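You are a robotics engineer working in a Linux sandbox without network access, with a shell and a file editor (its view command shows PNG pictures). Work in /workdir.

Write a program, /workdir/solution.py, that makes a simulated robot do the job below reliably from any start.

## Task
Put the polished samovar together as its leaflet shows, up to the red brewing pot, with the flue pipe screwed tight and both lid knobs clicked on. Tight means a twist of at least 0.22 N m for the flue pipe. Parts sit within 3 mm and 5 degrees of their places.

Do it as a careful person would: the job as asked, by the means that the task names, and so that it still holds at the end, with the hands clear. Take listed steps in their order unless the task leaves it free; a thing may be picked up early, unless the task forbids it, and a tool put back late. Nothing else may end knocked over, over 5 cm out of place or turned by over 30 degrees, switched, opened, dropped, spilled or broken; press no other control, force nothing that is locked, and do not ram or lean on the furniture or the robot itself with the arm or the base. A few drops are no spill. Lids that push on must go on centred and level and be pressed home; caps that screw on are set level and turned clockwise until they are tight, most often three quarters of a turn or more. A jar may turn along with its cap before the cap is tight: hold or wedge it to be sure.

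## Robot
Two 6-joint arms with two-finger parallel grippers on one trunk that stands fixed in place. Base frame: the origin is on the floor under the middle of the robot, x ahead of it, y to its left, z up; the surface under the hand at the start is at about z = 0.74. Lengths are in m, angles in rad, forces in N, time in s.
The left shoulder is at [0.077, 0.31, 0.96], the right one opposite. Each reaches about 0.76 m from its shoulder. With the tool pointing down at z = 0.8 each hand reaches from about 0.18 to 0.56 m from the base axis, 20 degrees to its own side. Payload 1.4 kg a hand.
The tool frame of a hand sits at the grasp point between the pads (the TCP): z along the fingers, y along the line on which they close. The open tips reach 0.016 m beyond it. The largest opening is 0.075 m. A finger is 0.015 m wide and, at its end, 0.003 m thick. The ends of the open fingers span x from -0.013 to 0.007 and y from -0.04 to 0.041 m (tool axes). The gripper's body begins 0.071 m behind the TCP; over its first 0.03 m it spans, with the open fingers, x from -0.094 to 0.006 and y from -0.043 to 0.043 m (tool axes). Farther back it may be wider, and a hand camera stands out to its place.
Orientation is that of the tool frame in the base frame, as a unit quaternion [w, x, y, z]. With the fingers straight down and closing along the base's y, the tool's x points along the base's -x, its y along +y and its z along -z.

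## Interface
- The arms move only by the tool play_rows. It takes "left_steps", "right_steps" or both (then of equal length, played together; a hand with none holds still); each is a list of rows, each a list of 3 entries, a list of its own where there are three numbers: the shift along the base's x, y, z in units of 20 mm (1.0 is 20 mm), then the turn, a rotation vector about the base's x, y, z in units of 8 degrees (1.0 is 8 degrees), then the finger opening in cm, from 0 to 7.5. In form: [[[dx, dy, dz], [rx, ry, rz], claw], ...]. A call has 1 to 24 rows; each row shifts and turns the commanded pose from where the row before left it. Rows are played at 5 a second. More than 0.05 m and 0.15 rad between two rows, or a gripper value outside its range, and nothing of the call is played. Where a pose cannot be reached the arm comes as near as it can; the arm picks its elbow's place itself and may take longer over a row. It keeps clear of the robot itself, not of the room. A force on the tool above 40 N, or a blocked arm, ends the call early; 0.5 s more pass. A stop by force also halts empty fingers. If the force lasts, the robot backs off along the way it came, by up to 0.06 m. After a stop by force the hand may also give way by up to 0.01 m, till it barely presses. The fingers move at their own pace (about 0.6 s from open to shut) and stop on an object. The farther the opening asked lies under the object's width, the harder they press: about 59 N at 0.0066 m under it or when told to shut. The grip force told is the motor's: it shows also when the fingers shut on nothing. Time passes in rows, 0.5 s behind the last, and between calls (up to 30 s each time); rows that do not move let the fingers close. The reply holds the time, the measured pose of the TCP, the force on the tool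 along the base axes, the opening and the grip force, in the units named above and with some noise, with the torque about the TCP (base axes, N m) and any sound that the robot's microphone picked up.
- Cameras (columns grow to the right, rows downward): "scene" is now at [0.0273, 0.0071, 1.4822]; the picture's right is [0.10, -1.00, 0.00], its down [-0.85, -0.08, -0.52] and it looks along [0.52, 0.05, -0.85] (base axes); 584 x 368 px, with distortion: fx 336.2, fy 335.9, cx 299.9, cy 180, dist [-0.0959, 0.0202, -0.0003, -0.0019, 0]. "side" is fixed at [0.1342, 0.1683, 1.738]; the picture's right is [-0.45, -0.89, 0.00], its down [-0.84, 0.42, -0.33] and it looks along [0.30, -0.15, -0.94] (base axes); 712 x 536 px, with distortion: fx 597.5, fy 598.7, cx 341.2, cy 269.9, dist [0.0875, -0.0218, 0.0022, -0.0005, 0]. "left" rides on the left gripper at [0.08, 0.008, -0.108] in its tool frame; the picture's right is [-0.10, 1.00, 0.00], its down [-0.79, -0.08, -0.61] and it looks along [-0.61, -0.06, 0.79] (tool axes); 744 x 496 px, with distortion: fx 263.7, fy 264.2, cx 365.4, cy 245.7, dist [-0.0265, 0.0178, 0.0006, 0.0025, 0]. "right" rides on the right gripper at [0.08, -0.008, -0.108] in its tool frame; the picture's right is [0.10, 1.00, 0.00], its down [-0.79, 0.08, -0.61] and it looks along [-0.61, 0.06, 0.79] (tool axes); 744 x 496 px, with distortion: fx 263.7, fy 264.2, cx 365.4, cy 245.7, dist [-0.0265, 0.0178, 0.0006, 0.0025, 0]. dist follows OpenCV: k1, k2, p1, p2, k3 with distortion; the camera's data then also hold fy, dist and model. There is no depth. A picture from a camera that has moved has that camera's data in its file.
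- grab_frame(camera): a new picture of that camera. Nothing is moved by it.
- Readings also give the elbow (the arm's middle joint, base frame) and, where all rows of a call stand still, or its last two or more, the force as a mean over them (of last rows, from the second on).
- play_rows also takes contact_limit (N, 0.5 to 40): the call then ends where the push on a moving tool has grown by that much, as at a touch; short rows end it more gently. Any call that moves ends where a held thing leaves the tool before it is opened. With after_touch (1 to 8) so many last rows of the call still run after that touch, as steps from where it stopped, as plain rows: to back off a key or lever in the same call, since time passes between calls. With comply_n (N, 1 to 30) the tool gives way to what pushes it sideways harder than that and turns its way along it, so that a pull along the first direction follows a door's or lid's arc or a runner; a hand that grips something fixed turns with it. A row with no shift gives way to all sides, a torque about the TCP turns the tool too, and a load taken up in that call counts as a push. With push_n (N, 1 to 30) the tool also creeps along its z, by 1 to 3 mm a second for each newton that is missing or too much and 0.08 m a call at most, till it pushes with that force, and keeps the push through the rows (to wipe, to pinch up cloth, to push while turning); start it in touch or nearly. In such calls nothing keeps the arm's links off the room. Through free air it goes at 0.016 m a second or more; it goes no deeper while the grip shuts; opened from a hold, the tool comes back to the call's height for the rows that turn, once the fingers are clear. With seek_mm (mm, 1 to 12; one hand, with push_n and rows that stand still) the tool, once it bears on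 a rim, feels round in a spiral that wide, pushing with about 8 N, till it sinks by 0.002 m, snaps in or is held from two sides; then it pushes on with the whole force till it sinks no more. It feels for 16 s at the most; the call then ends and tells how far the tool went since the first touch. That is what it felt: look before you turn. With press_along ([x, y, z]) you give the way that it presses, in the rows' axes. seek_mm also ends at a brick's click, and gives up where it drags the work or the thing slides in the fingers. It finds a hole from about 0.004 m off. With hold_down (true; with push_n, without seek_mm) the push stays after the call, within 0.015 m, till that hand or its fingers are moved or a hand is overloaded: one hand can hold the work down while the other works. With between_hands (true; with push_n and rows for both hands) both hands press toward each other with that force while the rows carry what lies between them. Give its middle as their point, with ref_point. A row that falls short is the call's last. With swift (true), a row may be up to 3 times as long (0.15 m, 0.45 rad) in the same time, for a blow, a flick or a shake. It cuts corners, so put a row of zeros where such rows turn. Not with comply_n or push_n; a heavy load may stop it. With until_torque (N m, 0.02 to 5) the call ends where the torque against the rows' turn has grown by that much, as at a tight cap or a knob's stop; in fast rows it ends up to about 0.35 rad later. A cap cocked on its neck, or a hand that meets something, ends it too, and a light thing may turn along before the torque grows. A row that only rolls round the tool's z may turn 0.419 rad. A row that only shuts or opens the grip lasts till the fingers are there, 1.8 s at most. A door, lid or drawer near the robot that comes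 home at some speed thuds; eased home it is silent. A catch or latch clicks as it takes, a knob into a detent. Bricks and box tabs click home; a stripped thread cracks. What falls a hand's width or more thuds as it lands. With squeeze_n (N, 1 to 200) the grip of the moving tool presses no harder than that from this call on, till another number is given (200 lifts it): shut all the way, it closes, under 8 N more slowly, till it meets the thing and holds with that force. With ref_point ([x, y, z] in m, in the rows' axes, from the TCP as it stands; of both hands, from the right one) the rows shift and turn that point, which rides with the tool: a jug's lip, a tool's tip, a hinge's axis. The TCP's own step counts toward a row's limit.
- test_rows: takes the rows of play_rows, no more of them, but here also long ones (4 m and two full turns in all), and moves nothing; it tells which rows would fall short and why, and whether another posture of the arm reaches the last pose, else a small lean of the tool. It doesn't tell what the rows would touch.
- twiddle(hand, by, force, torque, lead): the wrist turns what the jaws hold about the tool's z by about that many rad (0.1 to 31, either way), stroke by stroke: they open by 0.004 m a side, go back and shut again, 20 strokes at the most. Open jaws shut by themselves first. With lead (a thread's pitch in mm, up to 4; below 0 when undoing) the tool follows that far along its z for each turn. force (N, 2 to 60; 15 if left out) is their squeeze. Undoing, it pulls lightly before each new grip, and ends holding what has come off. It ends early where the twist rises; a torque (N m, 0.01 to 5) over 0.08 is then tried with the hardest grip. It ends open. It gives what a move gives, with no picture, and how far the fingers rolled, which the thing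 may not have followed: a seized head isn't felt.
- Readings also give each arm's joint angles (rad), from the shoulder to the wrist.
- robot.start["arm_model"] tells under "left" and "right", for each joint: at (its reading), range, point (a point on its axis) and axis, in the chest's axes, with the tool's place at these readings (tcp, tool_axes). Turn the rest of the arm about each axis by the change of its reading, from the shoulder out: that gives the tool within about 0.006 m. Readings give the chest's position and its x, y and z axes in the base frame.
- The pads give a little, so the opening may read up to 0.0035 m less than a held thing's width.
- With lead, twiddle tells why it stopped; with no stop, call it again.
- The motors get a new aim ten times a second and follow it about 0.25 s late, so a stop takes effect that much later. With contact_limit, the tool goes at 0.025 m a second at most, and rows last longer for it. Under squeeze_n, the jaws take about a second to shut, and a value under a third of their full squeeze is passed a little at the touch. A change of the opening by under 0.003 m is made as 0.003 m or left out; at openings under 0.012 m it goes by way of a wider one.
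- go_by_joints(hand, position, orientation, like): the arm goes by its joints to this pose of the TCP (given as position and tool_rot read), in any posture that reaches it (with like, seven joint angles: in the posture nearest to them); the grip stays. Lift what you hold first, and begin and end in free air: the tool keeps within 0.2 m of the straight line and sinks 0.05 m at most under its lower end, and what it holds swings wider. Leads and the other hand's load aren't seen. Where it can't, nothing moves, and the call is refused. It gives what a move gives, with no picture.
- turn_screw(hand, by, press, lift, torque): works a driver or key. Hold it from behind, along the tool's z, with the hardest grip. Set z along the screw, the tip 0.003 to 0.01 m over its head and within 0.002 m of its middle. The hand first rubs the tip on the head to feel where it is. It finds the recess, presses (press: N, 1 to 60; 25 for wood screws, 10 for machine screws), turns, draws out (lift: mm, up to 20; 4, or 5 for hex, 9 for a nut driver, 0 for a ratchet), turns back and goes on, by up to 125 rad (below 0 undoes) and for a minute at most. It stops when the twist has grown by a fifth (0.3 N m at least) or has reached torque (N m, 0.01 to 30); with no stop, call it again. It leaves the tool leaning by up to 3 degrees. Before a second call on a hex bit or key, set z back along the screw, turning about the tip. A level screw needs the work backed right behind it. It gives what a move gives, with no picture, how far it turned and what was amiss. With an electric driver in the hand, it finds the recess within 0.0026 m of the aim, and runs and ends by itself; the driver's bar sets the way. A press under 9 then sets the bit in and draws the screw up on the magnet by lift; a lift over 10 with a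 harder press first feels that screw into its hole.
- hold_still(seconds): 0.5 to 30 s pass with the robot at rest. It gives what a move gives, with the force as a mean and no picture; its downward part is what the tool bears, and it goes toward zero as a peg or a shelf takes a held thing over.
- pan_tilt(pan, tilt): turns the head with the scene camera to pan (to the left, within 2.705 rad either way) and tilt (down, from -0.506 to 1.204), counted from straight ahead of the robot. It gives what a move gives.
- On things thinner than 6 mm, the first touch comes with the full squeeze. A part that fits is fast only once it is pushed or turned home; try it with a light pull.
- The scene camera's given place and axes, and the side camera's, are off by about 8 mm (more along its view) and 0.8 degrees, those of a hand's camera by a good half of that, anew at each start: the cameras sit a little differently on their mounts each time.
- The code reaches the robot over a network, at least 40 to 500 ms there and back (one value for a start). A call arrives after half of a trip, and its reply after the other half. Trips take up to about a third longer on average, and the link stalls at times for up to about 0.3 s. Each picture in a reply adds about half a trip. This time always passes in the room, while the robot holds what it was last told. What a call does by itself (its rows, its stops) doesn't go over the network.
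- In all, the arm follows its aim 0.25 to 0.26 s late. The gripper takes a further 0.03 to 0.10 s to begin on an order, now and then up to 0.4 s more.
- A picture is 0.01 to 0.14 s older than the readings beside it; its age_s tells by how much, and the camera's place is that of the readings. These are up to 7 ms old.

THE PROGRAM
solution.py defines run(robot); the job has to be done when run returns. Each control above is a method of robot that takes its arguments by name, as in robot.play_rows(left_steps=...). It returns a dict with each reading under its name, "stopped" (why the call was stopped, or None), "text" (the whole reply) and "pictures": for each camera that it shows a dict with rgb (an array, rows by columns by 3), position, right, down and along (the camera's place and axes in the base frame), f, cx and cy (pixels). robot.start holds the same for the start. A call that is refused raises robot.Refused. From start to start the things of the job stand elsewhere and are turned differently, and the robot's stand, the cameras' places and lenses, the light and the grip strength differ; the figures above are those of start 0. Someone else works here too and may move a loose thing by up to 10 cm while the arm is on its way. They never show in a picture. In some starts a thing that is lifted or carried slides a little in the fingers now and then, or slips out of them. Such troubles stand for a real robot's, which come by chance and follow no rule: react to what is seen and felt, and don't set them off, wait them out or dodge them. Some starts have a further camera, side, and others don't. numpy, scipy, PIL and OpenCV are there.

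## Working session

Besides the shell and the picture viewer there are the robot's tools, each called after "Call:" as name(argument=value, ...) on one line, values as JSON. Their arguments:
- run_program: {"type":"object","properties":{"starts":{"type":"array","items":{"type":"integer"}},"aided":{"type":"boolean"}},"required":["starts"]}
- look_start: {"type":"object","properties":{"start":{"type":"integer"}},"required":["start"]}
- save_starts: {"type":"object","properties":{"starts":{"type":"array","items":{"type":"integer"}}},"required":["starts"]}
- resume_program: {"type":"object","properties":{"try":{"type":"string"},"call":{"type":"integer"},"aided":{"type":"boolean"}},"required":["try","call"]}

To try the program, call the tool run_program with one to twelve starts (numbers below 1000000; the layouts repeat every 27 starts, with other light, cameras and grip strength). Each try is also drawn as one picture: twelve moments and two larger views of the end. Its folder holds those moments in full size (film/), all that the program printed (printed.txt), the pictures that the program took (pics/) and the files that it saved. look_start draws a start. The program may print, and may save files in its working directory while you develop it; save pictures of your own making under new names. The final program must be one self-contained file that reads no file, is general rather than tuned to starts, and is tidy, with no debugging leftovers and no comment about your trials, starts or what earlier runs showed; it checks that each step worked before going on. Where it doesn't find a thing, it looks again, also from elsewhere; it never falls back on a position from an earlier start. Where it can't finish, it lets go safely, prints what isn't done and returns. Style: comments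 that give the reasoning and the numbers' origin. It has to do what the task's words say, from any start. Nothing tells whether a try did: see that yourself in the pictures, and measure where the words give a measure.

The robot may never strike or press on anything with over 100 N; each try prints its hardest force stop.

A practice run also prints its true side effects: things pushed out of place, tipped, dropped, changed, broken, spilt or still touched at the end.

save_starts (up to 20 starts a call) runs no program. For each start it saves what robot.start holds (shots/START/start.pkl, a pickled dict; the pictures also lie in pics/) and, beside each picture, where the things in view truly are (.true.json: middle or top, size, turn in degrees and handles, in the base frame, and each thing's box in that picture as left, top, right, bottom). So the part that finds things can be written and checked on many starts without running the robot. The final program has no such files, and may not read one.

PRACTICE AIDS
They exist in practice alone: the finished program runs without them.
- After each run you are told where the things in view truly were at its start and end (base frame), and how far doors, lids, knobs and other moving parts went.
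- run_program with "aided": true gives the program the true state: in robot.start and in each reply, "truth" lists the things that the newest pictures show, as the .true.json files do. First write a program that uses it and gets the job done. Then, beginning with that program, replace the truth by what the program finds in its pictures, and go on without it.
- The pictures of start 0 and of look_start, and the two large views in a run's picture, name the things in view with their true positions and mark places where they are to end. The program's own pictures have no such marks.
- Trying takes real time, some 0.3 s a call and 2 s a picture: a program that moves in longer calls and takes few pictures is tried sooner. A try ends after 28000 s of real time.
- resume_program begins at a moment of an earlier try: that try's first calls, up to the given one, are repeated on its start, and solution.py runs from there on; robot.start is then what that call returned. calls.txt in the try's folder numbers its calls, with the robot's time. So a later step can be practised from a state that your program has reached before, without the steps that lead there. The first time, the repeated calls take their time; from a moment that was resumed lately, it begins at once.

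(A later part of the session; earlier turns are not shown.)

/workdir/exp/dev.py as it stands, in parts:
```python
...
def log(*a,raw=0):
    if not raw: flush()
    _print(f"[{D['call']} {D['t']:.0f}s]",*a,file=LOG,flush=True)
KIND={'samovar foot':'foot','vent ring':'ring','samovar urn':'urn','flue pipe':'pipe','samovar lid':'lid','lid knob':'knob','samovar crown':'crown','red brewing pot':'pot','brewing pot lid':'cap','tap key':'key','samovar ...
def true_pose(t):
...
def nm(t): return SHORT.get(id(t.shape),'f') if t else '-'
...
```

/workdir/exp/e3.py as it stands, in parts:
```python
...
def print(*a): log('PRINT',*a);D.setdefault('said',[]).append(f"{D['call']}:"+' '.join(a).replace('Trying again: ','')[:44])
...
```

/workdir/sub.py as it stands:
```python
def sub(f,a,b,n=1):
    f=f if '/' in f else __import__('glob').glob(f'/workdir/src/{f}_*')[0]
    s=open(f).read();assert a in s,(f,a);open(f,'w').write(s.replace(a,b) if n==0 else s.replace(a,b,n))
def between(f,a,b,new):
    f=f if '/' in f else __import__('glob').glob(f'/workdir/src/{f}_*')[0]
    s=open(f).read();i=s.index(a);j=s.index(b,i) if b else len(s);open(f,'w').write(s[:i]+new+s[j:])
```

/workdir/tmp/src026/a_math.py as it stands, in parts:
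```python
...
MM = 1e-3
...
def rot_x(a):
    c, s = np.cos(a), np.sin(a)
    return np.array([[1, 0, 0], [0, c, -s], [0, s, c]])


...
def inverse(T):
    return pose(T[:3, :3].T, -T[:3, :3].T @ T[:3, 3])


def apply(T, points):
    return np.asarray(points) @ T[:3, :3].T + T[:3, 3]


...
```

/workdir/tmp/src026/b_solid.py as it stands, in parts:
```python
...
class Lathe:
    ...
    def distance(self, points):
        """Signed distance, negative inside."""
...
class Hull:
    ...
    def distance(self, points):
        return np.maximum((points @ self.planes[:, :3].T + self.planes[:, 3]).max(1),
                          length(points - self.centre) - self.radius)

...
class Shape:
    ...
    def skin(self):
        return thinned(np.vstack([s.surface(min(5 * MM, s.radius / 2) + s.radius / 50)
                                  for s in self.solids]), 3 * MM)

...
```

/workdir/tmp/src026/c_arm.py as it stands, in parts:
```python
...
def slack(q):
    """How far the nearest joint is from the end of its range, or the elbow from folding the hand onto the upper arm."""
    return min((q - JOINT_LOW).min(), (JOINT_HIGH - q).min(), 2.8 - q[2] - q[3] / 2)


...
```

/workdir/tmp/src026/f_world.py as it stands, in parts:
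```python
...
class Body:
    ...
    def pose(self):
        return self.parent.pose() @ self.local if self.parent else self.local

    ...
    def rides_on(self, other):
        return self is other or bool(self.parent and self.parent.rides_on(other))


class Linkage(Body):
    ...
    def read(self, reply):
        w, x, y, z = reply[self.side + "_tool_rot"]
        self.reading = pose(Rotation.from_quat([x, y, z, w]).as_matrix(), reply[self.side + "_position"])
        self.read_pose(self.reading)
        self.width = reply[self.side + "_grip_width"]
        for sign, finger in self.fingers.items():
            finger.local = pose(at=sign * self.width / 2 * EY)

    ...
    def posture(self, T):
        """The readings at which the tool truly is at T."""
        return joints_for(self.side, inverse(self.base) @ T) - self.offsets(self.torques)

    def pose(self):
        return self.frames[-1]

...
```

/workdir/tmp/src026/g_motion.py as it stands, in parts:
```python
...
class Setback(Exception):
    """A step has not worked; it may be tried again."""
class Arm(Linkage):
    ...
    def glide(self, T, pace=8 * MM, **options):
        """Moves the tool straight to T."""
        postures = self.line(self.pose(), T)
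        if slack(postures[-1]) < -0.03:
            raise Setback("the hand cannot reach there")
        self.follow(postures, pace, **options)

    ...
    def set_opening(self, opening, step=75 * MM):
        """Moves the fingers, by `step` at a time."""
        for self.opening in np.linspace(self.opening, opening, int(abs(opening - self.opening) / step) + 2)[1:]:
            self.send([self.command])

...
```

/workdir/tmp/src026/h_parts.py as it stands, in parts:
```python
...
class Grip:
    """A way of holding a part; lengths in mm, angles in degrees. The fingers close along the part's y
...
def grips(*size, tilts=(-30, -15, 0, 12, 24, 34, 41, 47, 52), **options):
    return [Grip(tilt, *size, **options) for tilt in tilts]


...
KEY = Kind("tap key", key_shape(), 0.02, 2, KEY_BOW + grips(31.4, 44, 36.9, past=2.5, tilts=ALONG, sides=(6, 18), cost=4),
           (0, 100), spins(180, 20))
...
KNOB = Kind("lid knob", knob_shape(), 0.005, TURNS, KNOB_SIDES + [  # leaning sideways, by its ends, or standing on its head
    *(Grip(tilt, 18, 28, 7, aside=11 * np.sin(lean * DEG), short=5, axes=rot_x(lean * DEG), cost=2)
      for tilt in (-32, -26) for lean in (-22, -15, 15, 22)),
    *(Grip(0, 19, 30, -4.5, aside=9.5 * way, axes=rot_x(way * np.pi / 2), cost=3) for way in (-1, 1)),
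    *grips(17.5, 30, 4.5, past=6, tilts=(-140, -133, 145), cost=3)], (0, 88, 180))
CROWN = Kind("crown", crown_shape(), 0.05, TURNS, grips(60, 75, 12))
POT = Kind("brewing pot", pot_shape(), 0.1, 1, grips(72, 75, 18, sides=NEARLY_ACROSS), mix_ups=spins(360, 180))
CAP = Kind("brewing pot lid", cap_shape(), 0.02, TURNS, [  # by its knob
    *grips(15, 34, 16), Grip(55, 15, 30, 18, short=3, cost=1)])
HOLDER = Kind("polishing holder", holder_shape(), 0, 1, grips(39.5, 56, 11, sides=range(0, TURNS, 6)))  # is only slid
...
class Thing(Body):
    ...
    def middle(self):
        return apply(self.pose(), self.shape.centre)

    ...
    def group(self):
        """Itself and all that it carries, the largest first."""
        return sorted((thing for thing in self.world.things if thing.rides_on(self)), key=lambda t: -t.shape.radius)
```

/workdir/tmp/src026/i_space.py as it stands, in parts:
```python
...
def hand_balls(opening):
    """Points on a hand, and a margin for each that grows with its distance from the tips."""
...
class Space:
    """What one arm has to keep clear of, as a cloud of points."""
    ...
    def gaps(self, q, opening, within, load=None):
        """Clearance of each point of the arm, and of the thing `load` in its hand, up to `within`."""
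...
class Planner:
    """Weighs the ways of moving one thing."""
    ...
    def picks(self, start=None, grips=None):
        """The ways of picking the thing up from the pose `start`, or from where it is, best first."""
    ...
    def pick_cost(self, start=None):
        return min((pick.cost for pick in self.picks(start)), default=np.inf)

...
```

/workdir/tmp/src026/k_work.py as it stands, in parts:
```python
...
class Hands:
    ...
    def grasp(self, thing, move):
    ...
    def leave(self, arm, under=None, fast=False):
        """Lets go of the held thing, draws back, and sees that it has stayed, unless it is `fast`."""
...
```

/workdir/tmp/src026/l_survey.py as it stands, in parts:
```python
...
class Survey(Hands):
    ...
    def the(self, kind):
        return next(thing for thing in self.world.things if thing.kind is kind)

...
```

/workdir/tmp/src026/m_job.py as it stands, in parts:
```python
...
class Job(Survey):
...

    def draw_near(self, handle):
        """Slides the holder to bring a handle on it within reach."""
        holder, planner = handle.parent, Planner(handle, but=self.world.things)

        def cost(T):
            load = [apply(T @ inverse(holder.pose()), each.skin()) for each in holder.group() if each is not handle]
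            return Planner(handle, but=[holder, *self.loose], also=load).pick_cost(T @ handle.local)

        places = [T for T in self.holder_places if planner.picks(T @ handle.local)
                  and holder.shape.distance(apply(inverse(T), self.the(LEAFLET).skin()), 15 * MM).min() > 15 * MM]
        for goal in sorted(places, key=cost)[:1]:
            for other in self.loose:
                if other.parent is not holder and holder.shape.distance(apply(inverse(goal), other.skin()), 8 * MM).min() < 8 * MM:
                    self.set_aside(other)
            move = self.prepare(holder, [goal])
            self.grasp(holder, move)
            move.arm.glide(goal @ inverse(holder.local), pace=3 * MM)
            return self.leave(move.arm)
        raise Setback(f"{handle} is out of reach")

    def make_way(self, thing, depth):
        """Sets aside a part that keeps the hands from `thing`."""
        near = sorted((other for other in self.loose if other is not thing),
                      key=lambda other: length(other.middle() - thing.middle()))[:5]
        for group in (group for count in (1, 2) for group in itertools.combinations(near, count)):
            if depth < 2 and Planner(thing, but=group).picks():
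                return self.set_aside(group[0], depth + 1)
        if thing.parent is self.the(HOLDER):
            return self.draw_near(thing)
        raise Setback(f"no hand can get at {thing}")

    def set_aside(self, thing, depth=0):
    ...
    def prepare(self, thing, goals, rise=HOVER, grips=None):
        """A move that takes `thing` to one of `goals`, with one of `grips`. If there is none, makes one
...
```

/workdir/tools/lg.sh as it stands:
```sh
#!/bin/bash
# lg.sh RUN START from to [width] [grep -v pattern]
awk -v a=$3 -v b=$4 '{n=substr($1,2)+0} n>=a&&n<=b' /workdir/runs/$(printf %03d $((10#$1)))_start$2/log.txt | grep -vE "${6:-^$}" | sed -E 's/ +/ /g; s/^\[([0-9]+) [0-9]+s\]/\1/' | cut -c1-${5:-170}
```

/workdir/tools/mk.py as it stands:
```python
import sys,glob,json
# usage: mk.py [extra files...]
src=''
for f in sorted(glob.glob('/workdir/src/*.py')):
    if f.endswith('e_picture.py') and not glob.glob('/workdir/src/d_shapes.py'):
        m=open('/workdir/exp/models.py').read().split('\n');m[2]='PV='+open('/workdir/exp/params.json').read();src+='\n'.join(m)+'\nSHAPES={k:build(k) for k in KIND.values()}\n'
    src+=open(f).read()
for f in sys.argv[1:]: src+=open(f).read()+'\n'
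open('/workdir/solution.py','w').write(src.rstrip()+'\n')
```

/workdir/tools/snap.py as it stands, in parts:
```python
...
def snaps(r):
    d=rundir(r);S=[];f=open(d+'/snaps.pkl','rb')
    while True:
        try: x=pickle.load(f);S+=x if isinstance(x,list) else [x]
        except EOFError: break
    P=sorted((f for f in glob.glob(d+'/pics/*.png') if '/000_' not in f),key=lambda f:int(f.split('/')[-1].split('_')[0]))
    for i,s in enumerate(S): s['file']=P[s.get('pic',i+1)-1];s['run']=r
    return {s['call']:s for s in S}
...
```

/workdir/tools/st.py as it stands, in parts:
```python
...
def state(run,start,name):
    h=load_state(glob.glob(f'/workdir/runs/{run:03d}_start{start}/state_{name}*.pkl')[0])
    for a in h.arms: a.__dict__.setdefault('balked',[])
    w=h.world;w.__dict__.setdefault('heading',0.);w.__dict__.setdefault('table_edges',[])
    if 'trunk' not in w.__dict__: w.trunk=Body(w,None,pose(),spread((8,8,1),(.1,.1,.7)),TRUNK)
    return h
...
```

View /workdir/tmp/a.png

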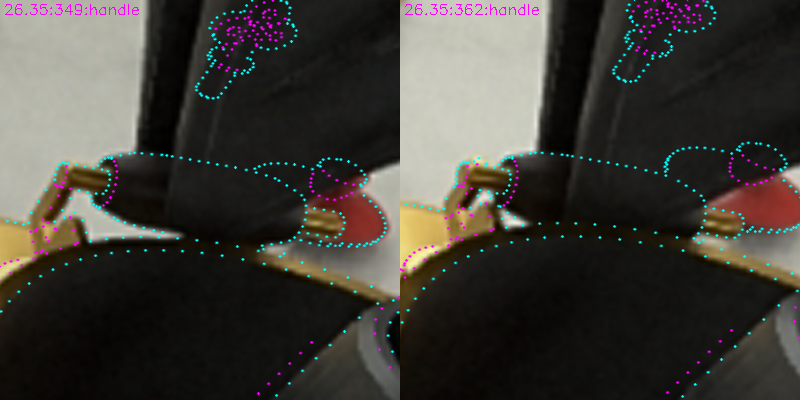

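```bash
cd /workdir && export OMP_NUM_THREADS=1 && sed -n 5,62p src/c_arm.py && python - <<'E'
exec(open('/workdir/tools/st.py').read())
h=state(26,23,'12cap');t=h.the(CAP);print(t.pose()[:3,3]);arm=h.arms[1];sp=Space(arm,[t],other_arm=False)
for tilt,hh,short in ((52,16,0),(55,18,3),(55,20,3),(55,20,5),(57,20,5),(57,22,5),(59,22,5),(59,23,6)):
    g=Grip(tilt,15,30,hh,short=short,sides=np.arange(0,24,.25));R=[(arm.posture(t.pose()@T),T) for T in g.tools]
    for name,RR in (('15deg',R[::4]),('fine',R)):
        q,T=max(RR,key=lambda r:slack(r[0]));print(tilt,hh,short,name,'slack %.3f'%slack(q),q.round(2).tolist(),'gap %.1f'%(sp.gaps(q,.03,.02).min()*1e3))
E
```

```text
SIDES = {"left": 1, "right": -1}
UPPER_ARM, FOREARM, WRIST = 0.264, np.array([-0.06, 0, 0.245]), 0.074
TOOL = np.array([0.044, 0, 0.1663])  # from where the last two axes cross to the TCP
LINKS = [0.02 * EX, UPPER_ARM * EZ, FOREARM, WRIST * EZ, 0 * EZ, TOOL]
JOINTS = [(rot_z, 2), (rot_y, 1), (rot_y, 1), (rot_y, 1), (rot_x, 0), (rot_z, 2)]
# The first joint is kept to the front, the second off the trunk, and the elbow short of
# straight (0.24), where it would flip.
JOINT_LOW = np.array([-1.75, -0.75, 0.50, -1.536, -1.536, -2.059])
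JOINT_HIGH = np.array([1.75, 1.62, 2.75, 1.536, 1.536, 2.059])
DOWN = np.diag([-1.0, 1.0, -1.0])


def shoulder(side):
    return np.array([0.06, 0.3 * SIDES[side], 0.96])


def joints_read(side, reply):
    """The six moving joints, with the same signs for both arms."""
    j, s = reply[side + "_joint angles"], -SIDES[side]
    return np.array([s * j[0], j[1], j[3], j[4], s * (j[5] - np.pi / 2), s * j[6]])


def chain(side, q):
    """The frames behind the six joints, then the tool's."""
    rot, at, frames = np.eye(3), shoulder(side), []
    for (turn, _), angle, link in zip(JOINTS, q, LINKS):
        rot = rot @ turn(angle)
        frames.append(pose(rot, at))
        at = at + rot @ link
    return frames + [pose(rot, at)]


def forward(side, q):
    return chain(side, q)[-1]


def jacobian(frames):
    """Change of the tool, in its own axes, for each rad of each joint."""
    axes = np.array([T[:3, k] for T, (_, k) in zip(frames, JOINTS)])
    levers = frames[-1][:3, 3] - np.array(frames)[:-1, :3, 3]
    rot = frames[-1][:3, :3]
    return np.hstack([np.cross(axes, levers) @ rot, axes @ rot]).T


def joints_for(side, T):
    """The elbow-up posture that puts the tool at T; out of range where there is none."""
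    x, y, z = T[:3, 3] - T[:3, :3] @ TOOL - shoulder(side)
    heading = np.arctan2(y, x)
    rot = rot_z(-heading) @ T[:3, :3]
    pitch = (np.arctan2(rot[0, 2], rot[2, 2]) + 1) % (2 * np.pi) - 1
    out, up = np.hypot(x, y) - 0.02 - WRIST * np.sin(pitch), z - WRIST * np.cos(pitch)
    fore = np.hypot(FOREARM[0], FOREARM[2])
    cos = (out * out + up * up - UPPER_ARM ** 2 - fore ** 2) / (2 * UPPER_ARM * fore)
    bend = np.arccos(max(cos, -1)) if cos < 1 else 1 - cos
    lift = np.arctan2(out, up) - np.arctan2(fore * np.sin(bend), UPPER_ARM + fore * np.cos(bend))
    elbow = bend - np.arctan2(FOREARM[0], FOREARM[2])
    return np.array([heading, lift, elbow, pitch - lift - elbow,
                     np.arctan2(-rot[1, 2], np.hypot(rot[1, 0], rot[1, 1])),
[ 0.7 -0.1  0.7]
52 16 0 15deg slack -0.006 [0.23, 1.47, 0.49, 0.33, -0.02, -0.0] gap 0.4
52 16 0 fine slack -0.006 [0.23, 1.47, 0.49, 0.33, -0.02, -0.0] gap 0.4
55 18 3 15deg slack 0.246 [0.23, 1.36, 0.75, 0.14, -0.03, -0.0] gap -2.1
55 18 3 fine slack 0.246 [0.23, 1.36, 0.75, 0.14, -0.03, -0.0] gap -2.1
55 20 3 15deg slack 0.247 [0.23, 1.36, 0.75, 0.14, -0.03, -0.0] gap -0.5
55 20 3 fine slack 0.247 [0.23, 1.36, 0.75, 0.14, -0.03, -0.0] gap -0.5
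55 20 5 15deg slack 0.276 [0.23, 1.34, 0.78, 0.13, -0.03, -0.0] gap -0.4
55 20 5 fine slack 0.276 [0.23, 1.34, 0.78, 0.13, -0.03, -0.0] gap -0.4
57 20 5 15deg slack 0.302 [0.23, 1.32, 0.86, 0.04, -0.03, -0.0] gap -4.3
57 20 5 fine slack 0.302 [0.23, 1.32, 0.86, 0.04, -0.03, -0.0] gap -4.3
57 22 5 15deg slack 0.306 [0.23, 1.31, 0.86, 0.04, -0.03, -0.0] gap -3.2
57 22 5 fine slack 0.306 [0.23, 1.31, 0.86, 0.04, -0.03, -0.0] gap -3.2
59 22 5 15deg slack 0.325 [0.23, 1.29, 0.92, -0.04, -0.03, 0.0] gap -3.5
59 22 5 fine slack 0.325 [0.23, 1.29, 0.92, -0.04, -0.03, 0.0] gap -3.5
59 23 6 15deg slack 0.333 [0.23, 1.29, 0.94, -0.05, -0.03, 0.0] gap -3.5
59 23 6 fine slack 0.333 [0.23, 1.29, 0.94, -0.05, -0.03, 0.0] gap -3.5
```

```bash
cd /workdir && export OMP_NUM_THREADS=1 && grep -n "^LIMBS" -A4 src/*.py | cut -c1-220; python - <<'E'
exec(open('/workdir/tools/st.py').read())
h=state(26,23,'12cap');t=h.the(CAP);arm=h.arms[1]
for tilt,hh,short in ((52,16,3),(53,18,4),(55,18,3),(55,20,3)):
    g=Grip(tilt,15,30,hh,short=short);q=max((arm.posture(t.pose()@T) for T in g.tools),key=slack)
    g0=Space(arm,h.world.things,other_arm=False).gaps(q,.03,.02)
    print(tilt,hh,'slack %.2f free gap %.1f'%(slack(q),g0.min()*1e3),g0.argmin(),len(hand_balls(.03)),[(nm(o),round(G.min()*1e3,1),G.argmin()) for o in h.world.things if o is not t and (G:=Space(arm,[x for x in h.world.things if x is not o],other_arm=False).gaps(q,.03,.02)).min()<g0.min()])
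E
```

```text
src/c_arm.py:101:LIMBS = [(0, (0, 0, -60), (20, 0, 0), 55), (1, (0, 0, 0), (0, 0, 264), 50), (2, (0, 0, 0), (-60, 0, 60), 50),
src/c_arm.py-102-         (2, (-60, 0, 60), (-60, 0, 245), 40), (3, (0, 0, -10), (0, 0, 45), 48), (3, (-80, 0, 74), (-35, 0, 74), 38)]
src/c_arm.py-103-LIMB_SHAPES = [(j, Shape(rough=[rod(HAND, a - 0.6 * r * unit(np.subtract(b, a)),
src/c_arm.py-104-                                    b + 0.6 * r * unit(np.subtract(b, a)), r)])) for j, a, b, r in LIMBS]
src/c_arm.py-105-TRUNK = Shape(box(HAND, (-80, 161), (-415, 415), (805, 890)),
52 16 slack 0.07 free gap 8.2 573 574 [('holder', np.float64(1.6), np.int64(568))]
53 18 slack 0.16 free gap 7.7 573 574 [('holder', np.float64(1.7), np.int64(568))]
55 18 slack 0.25 free gap 2.6 573 574 [('holder', np.float64(-2.1), np.int64(573))]
55 20 slack 0.25 free gap 4.6 573 574 [('holder', np.float64(-0.5), np.int64(568))]
```

```bash
cd /workdir && export OMP_NUM_THREADS=1 && python - <<'E'
from sub import *
between('m','    def draw_near(self, handle):','    def make_way(','''    def slide_holder(self, thing):
        """Slides the holder, to bring `thing` on it within reach, or else to clear the way to `thing`."""
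        holder, planner = self.the(HOLDER), Planner(thing, but=self.world.things)
        load = [each for each in holder.group() if each is not thing]
        others = [each for each in self.world.things if not each.rides_on(holder)]

        def start(T):
            return T @ thing.local if thing.parent is holder else thing.pose()

        def met(T):
            return [other for other in others if holder.shape.distance(apply(inverse(T), other.skin()), 12 * MM).min() < 12 * MM]

        def cost(T):
            moved = [apply(T @ inverse(holder.pose()), each.skin()) for each in load]
            return Planner(thing, but=[holder, *self.loose], also=moved).pick_cost(start(T)) + len(met(T))

        places = [T for T in self.holder_places if planner.picks(start(T))
                  and all(other in self.loose and other is not thing for other in met(T))]
        if thing is holder or not places or cost(goal := min(places, key=cost)) == np.inf and thing in others:
            raise Setback(f"no hand can get at {thing}")
        for other in met(goal):
            self.set_aside(other)
        move = self.prepare(holder, [goal])
        self.grasp(holder, move)
        move.arm.glide(goal @ inverse(holder.local), pace=3 * MM)
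        self.leave(move.arm)

''')
sub('m','''        if thing.parent is self.the(HOLDER):
            return self.draw_near(thing)
        raise Setback(f"no hand can get at {thing}")
''','''        if depth:
            raise Setback(f"no hand can get at {thing}")
        self.slide_holder(thing)
''')
sub('m','''            self.set_aside(other)
        move = self.prepare(holder''','''            self.set_aside(other, 1)
        move = self.prepare(holder''')
sub('m','''        if thing is holder or not places''','''        if not places''')
sub('m','''        if depth:
            raise''','''        if depth or thing.kind is HOLDER:
            raise''')
sub('h','*grips(15, 34, 16), Grip(55, 15, 30, 18, short=3, cost=1)])','*grips(15, 34, 16), *grips(15, 30, 19.5, tilts=(51, 53, 55), short=4, cost=1)])')
E
python tools/mk.py exp/dev.py exp/e3.py; python - <<'E'
exec(open('/workdir/tools/st.py').read())
h=state(26,23,'12cap');t=h.the(CAP)
print([(round(p.cost,1),p.arm.side) for p in Planner(t).picks()][:5])
def g(s,t,m): print('grasp',t,m.cost,(m.goal-t.pose())[:3,3]*1e3);raise SystemExit
Job.grasp=g;h.slide_holder(t)
E
cat tmp/st/log.txt | tail -3; timeout 200 python tools/fake.py "[3]"; grep -n "SITS lid\|END lid\|MOVE lid\|MOVE knob" runs/026_start19/log.txt; grep "lid q" runs/026_start19/log.txt | tail -14 | sed 's/look.*| lid/lid/' | cut -c1-110
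```

```text
[]
grasp the polishing holder 1.769944088627493 [ 3.  27.8  0. ]
3 cpu 23 sim 939 key:r0 foot:l0 ring:l1 crown:l0 urn:l0 pipe:l5 pipe:l2 pipe:l1 handle:l5 holder:l1 handle:l7 key:r4 lid:l1 knob:l1 knob:l1 crown:l0 pot:l4 cap:l4 []
74:[73 183s] MOVE knob left cost 1.3 tilt 12 w 18 from [367.9  47.3] to [380. 220. 740.]
456:[528 852s] MOVE lid right cost 0.8 tilt 24 w 44 from [492.8 -70.9] to [339.1  18.3 893.3]
493:[571 912s] SITS lid [-0.3 -0.8  0.1  0.  -0.   0.3]
494:[571 912s] SITS lid [-0.3 -0.8  0.1  0.  -0.   0.3]
497:[572 912s] MOVE knob left cost 0.9 tilt 12 w 18 from [378.3 219.3] to [306.5  48.2 906.2]
530:[607 966s] MOVE knob left cost 2.5 tilt 47 w 18 from [661.4  54.8] to [372.7 -12.3 906.5]
684:[770 1235s] END lid [ 0.7 -0.7  0. ] yaw 3 tilt 0
[13 42s] lid q70 d0.4,0.4 [492.4 -68.5 740.1] t0.0 true [495. -73.] [740. 766.] t0 y-92.0 | TURN lid lead 6.2 
[534 864s] lid q74 d0.1,0.0 [492.9 -70.6 740. ] t0.1 true [495. -73.] [740. 766.] t0 y-92.0
[538 868s] lid q74 d0.0,0.0 [492.9 -70.6 740. ] t0.1 true [495. -73.] [740. 766.] t0 y-92.0
[549 880s] lid q73 d0.7,0.3 [493.  -70.6 775.4] t0.3 true [495. -73.] [775. 802.] t0 y-92.0
[553 890s] lid q72 d0.0,0.3 [339.3  17.7 946.2] t0.2 true [342.  16.] [946. 972.] t0 y-43.0
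[557 894s] lid q72 d0.1,0.1 [338.3  18.9 931. ] t0.1 true [341.  17.] [931. 957.] t0 y-42.0
[571 912s] lid q68 d1.0,0.5 [339.5  19.  893.3] t0.0 true [343.  16.] [893. 919.] t0 y-41.0
[589 946s] lid q70 d0.1,0.0 [339.4  16.9 893.3] t0.1 true [343.  16.] [893. 919.] t0 y-41.0 | knob q69 d0.1,0.
[594 951s] lid q67 d0.1,0.0 [339.7  16.7 893.4] t0.1 true [343.  16.] [893. 919.] t0 y-41.0 | knob q65 d0.0,0.
[606 966s] lid q67 d0.1,0.0 [339.9  16.9 893.4] t0.2 true [342.  17.] [893. 919.] t0 y-41.0 | knob q77 d0.2,0.
[624 1001s] lid q68 d0.3,0.0 [339.9  17.1 893.4] t0.1 true [342.  17.] [893. 919.] t0 y-41.0 | knob q67 d0.1,0
[630 1007s] lid q65 d0.1,0.0 [340.   17.3 893.4] t0.0 true [342.  17.] [893. 919.] t0 y-41.0 | knob q66 d1.2,3
[642 1028s] lid q70 d0.2,0.0 [340.1  17.3 893.4] t0.0 true [342.  17.] [893. 919.] t0 y-42.0 | knob q74 d1.3,2
```

```bash
cd /workdir && export OMP_NUM_THREADS=1 && cat tools/yaws.py; python - <<'E'
import pickle
f=open('/workdir/runs/026_start19/snaps.pkl','rb');last=None
while 1:
    try: s=pickle.load(f)
    except EOFError: break
print(type(s),[type(x) for x in s] if not isinstance(s,dict) else list(s))
E
tools/lg.sh 026 19 642 700 200 "glide\|way\|VIEW"
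```

```text
import pickle,numpy as np,sys,glob,re
for d in sorted(glob.glob(f'/workdir/runs/{int(sys.argv[1]):03d}_start*'),key=lambda d:int(d.split('start')[1])):
    L=open(d+'/log.txt').read();m=re.search(r'\[(\d+) \d+s\] === STATE 3pipe',L)
    if not m: continue
    f=open(d+'/snaps.pkl','rb');last=None;out=''
    while 1:
        try: x=pickle.load(f)
        except EOFError: break
        if x['call']<int(m[1]): continue
        u={t['name']:t for t in x['truth']};r=np.array([u[k]['yaw'] for k in('samovar foot','vent ring','samovar urn')]+[1e3*v for v in u['samovar foot']['centre'][:2]])
        if last is None: last=r;out+=f'rel {(r[0]-r[2]+30)%60-30:.0f};'
        d_=(r-last+180)%360-180
        if np.abs(d_).max()>1.5: out+=f" {x['call']}:{d_.round().astype(int).tolist()}";last=r
    print(d.split('start')[1],out,'tight at',(re.search(r'\[(\d+) \d+s\] === STATE 4hand',L) or [0,0])[1])
<class 'dict'> ['pic', 'call', 'side', 'cam', 'tool', 'width', 'things', 'truth']
642 look lr pipe70 knob51 urn64 pipe74 | lid q70 d0.2,0.0 [340.1 17.3 893.4] t0.0 true [342. 17.] [893. 919.] t0 y-42.0 | knob q74 d1.3,2.1 [372.1 -10.8 904.7] t2.0 true [375. -13.] [906. 925.] t0 y32
642 SITS knob [-1.3 0.5 -1.6 0.6 1.9 -0.4]
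642 === STATE 10crown cpu 72
643 look s urn64 pipe62 lid73 foot82 hold70 pot71 key70 hand78 hand80 cap81 knob80
643 MOVE crown left cost 0.3 tilt 12 w 60 from [331.3 487.4] to [339.6 17. 919.3]
643 way r 1 [-1.3 -0.1 1.8 1.2 -0. -0. ]
644 way l 2 [0.6 0.4 2.1 0.4 0. 0. ]
646 look l crow4 | crown q4 d0.0,0.0 [331.3 487.4 740. ] t0.1 true [351. 429.] [740. 769.] t0 y-143.0
646 PRINT Trying again: the crown has been moved
648 glide l err [-0.5 0.2 -1.2] z 867.9 [0.2, 0.5, -1.9] 
649 look s urn65 pipe68 lid79 foot82 hold72 pot68 key71 hand73 hand78 cap81 knob80 knob74
649 way l 1 [ 1.3 -0.1 1.8 1.2 0. 0. ]
651 look s urn64 pipe68 lid79 foot82 hold72 pot70 key71 hand72 hand78 cap81 knob81 knob73 crow7 | FIND crown [347.9 431.3 754.5]
651 TRUNK [-7.7 0.8 -0.9 -0. 0. -0. ]
651 VIEW crown left d 0.20 el 50 apart [] cpu 0.0
651 way l 1 [ 0.8 0.4 2. 0.5 -0. -0. ]
653 look l | crown q76 d1.3,0.5 [348.3 430.6 738.9] t0.5 true [351. 429.] [740. 769.] t0 y-143.0
653 VIEW crown left d 0.20 el 50 apart [76] cpu 0.0
653 way l 1 [ 0.4 0.6 1.7 0.6 0.1 -1. ]
655 look l | crown q72 d0.6,0.4 [348.1 430.5 739.4] t0.2 true [351. 429.] [740. 769.] t0 y-143.0
655 MOVE crown left cost 0.4 tilt 12 w 60 from [348. 430.5] to [339.2 17.3 919.2]
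655 way l 2 [0.4 0.3 2.1 0.4 0. 0.1]
657 look l crow73
658 glide l err [-0.6 0.3 -0.1] z 791.3 [0.3, 0.0, 1.9] L
659 look l | crown q73 d0.1,0.5 [348.2 431.1 739.9] t0.2 true [351. 429.] [740. 769.] t0 y-143.0
660 glide l err [0.4 1. 0.1] z 768.4 [0.3, 0.2, 1.3] L
661 glide l err [0.2 0.7 0.3] z 768.6 [2.1, 0.1, -0.7] L
665 opening 50.0 width 60.1 51.6
666 glide l err [-0.3 -0.3 -0.8] z 779.1 [2.8, 1.4, -3.1] 
667 look l | crown q72 d0.5,0.3 [348.1 431. 779.3] t0.5 true [351. 429.] [779. 808.] t0 y-143.0
667 way l 2 [-0.8 0.4 1.2 1.2 0. -0.1]
668 VIEW crown right d 0.25 el 24 apart [88] cpu 0.5
668 way r 2 [ 1. -0.4 2.4 0.6 0.3 -1.3]
672 look lr urn67 lid71 urn68 lid64 | pipe q66 d0.0,0.0 [339. 17.1 798.3] t0.1 true [342. 16.] [798. 934.] t0 y138.0 | crown q70 d0.1,0.1 [336.9 16.4 950.6] t0.8 true [340. 15.] [949. 980.] t1 y161.0
673 glide l err [ 0.2 0.9 -0.5] z 938.8 [3.6, -3.6, 1.4] L
674 glide l err [0.4 0.3 0.3] z 939.6 [3.9, -3.2, 0.0] L
676 look lr urn66 lid74 urn68 lid60 | pipe q62 d0.0,0.0 [339. 17.1 798.3] t0.1 true [342. 16.] [798. 934.] t0 y138.0 | crown q69 d0.1,0.1 [339. 17.6 939.6] t0.1 true [342. 17.] [939. 968.] t0 y162.0
677 glide l err [ 0.5 -0.2 -1.3] z 931.3 [2.3, -2.9, 0.6] 
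678 glide l err [ 0. -0.4 0.2] z 924.5 [2.6, -2.1, 1.1] 
679 glide l err [ 0.6 -0.5 1.2] z 919.0 [3.9, -3.0, 4.4] 
680 bear 3 z 917.8 [0.5, 0.6, 2.0]
683 opening 75.0 width 74.9 0.1
684 glide l err [-0.2 -1. -0.7] z 986.0 [-3.7, 3.5, -2.7] 
686 look lr urn67 lid73 urn68 lid66 | pipe q69 d0.1,0.0 [339.1 16.6 798.3] t0.1 true [342. 16.] [798. 934.] t0 y138.0 | crown q72 d1.6,1.8 [340. 16.5 919.3] t0.2 true [342. 16.] [919. 948.] t0 y161.0
686 SITS crown [ 0.6 0.6 0. -0.2 -0.1 -0.3]
686 SITS crown [ 0.6 0.6 0. -0.2 -0.1 -0.3]
686 === STATE 11pot cpu 77
687 look s urn64 pipe58 lid79 foot82 hold71 pot70 crow74 hand73 hand76 cap81 knob71
687 MOVE pot right cost 1.2 tilt 15 w 72 from [ 369.5 -204.7] to [339.5 16.6 941.3]
687 way l 1 [ 1.3 -0.1 1.8 1.2 0. 0. ]
688 way r 2 [ 0.4 0.7 1.6 1. 0.1 -0.5]
690 look r pot70 urn62 key64 foot72 cap77
691 glide r err [ 0.7 0.7 -0.3] z 820.2 [-1.0, 0.5, -1.5] L
692 look r urn61 key64 | pot q70 d0.2,0.0 [ 369.9 -205.1 740.3] t0.1 true [ 372. -206.] [740. 798.] t0 y83.0
693 glide r err [-0.2 0.4 -0.7] z 773.7 [0.2, -0.4, 2.0] L
695 opening 62.0 width 71.0 51.7
696 glide r err [ 0.8 1. -2.5] z 777.8 [0.0, 0.2, -3.2] 
697 look r urn57 key60 | pot q72 d1.2,0.4 [ 369.7 -204.6 777.7] t0.5 true [ 372. -205.] [776. 835.] t0 y83.0
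697 way r 3 [ 0.6 0.4 1.3 1.3 -0.3 1.9]
699 VIEW pot left d 0.27 el 24 apart [50] cpu 0.1
699 way l 2 [-1.3 -0.3 1.9 0.9 -0.1 0.2]
```

```bash
cd /workdir && export OMP_NUM_THREADS=1 && cat > tools/rel.py <<'E'
"""yaw of lid/key/pot relative to urn over time: rel.py RUN..."""
import pickle,numpy as np,sys,glob,re
for run in sys.argv[1:]:
  for d in sorted(glob.glob(f'/workdir/runs/{int(run):03d}_start*'),key=lambda d:int(d.split('start')[1])):
    L=open(d+'/log.txt').read();S=[(int(a),b) for a,b in re.findall(r'\[(\d+) \d+s\] === STATE (\w+)',L)]
    f=open(d+'/snaps.pkl','rb');last={};out=''
    while 1:
        try: x=pickle.load(f)
        except EOFError: break
        u={t['name']:t for t in x['truth']}
        for k,z in(('samovar lid',.906),('tap key',.841),('red brewing pot',.97)):
            if k in u and abs(u[k]['centre'][2]-z)<.002:
                r=(u[k]['yaw']-u['samovar urn']['yaw']+90)%180-90
                if abs(r-last.get(k,0))>1.5: out+=f" {x['call']}({[b for a,b in S if a<x['call']][-1]}){k[-3:]}{r:+.0f}";last[k]=r
    print(d[15:].replace('_start','.'),out,end=' | ')
E
python tools/rel.py 21 25 26
```

```text
21.0  | 21.2  | 21.4  | 21.5  | 21.6  529(6key)key+4 768(12cap)pot-2 | 21.7  | 21.8  | 21.10  | 21.11  | 21.12  | 21.13  | 21.14  | 25.3  | 25.15  | 25.16  555(6key)key+2 | 25.17  | 25.18  | 25.19  | 25.20  746(11pot)pot+2 | 25.21  | 25.22  | 25.23  | 25.24  | 25.25  | 26.0  | 26.1  | 26.9  | 26.10  | 26.13  | 26.19  685(10crown)lid+3 | 26.21  | 26.23  | 26.25  | 26.26  | 26.34  | 26.35  | 
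```

```bash
cd /workdir && export OMP_NUM_THREADS=1 && python - <<'E'
from sub import *
sub('h','grips(60, 75, 12))','grips(60, 75, 16))')
E
cat > exp/e6.py <<'E'
# practice only: lets key and knobs fall once each from the first lift, to exercise the recovery
_pick=Hands.pick
def pick(h,t,m):
    _pick(h,t,m)
    if t.kind in (KEY,KNOB) and t not in D.setdefault('dropped',[]) and min(e-t.middle()[:2]@o for o,e in h.world.table_edges)>.09:
        D['dropped'].append(t);a=m.arm;log('FORCED DROP',nm(t))
        a.glide(a.pose()@pose(rot_x(.2)));a.held=None;a.set_opening(a.grip.opening);a.set_opening(a.grip.opening);a.held=t;a.set_opening(0)
Hands.pick=pick
E
python tools/mk.py exp/dev.py exp/e3.py exp/e6.py
```

```text
(no output)
```

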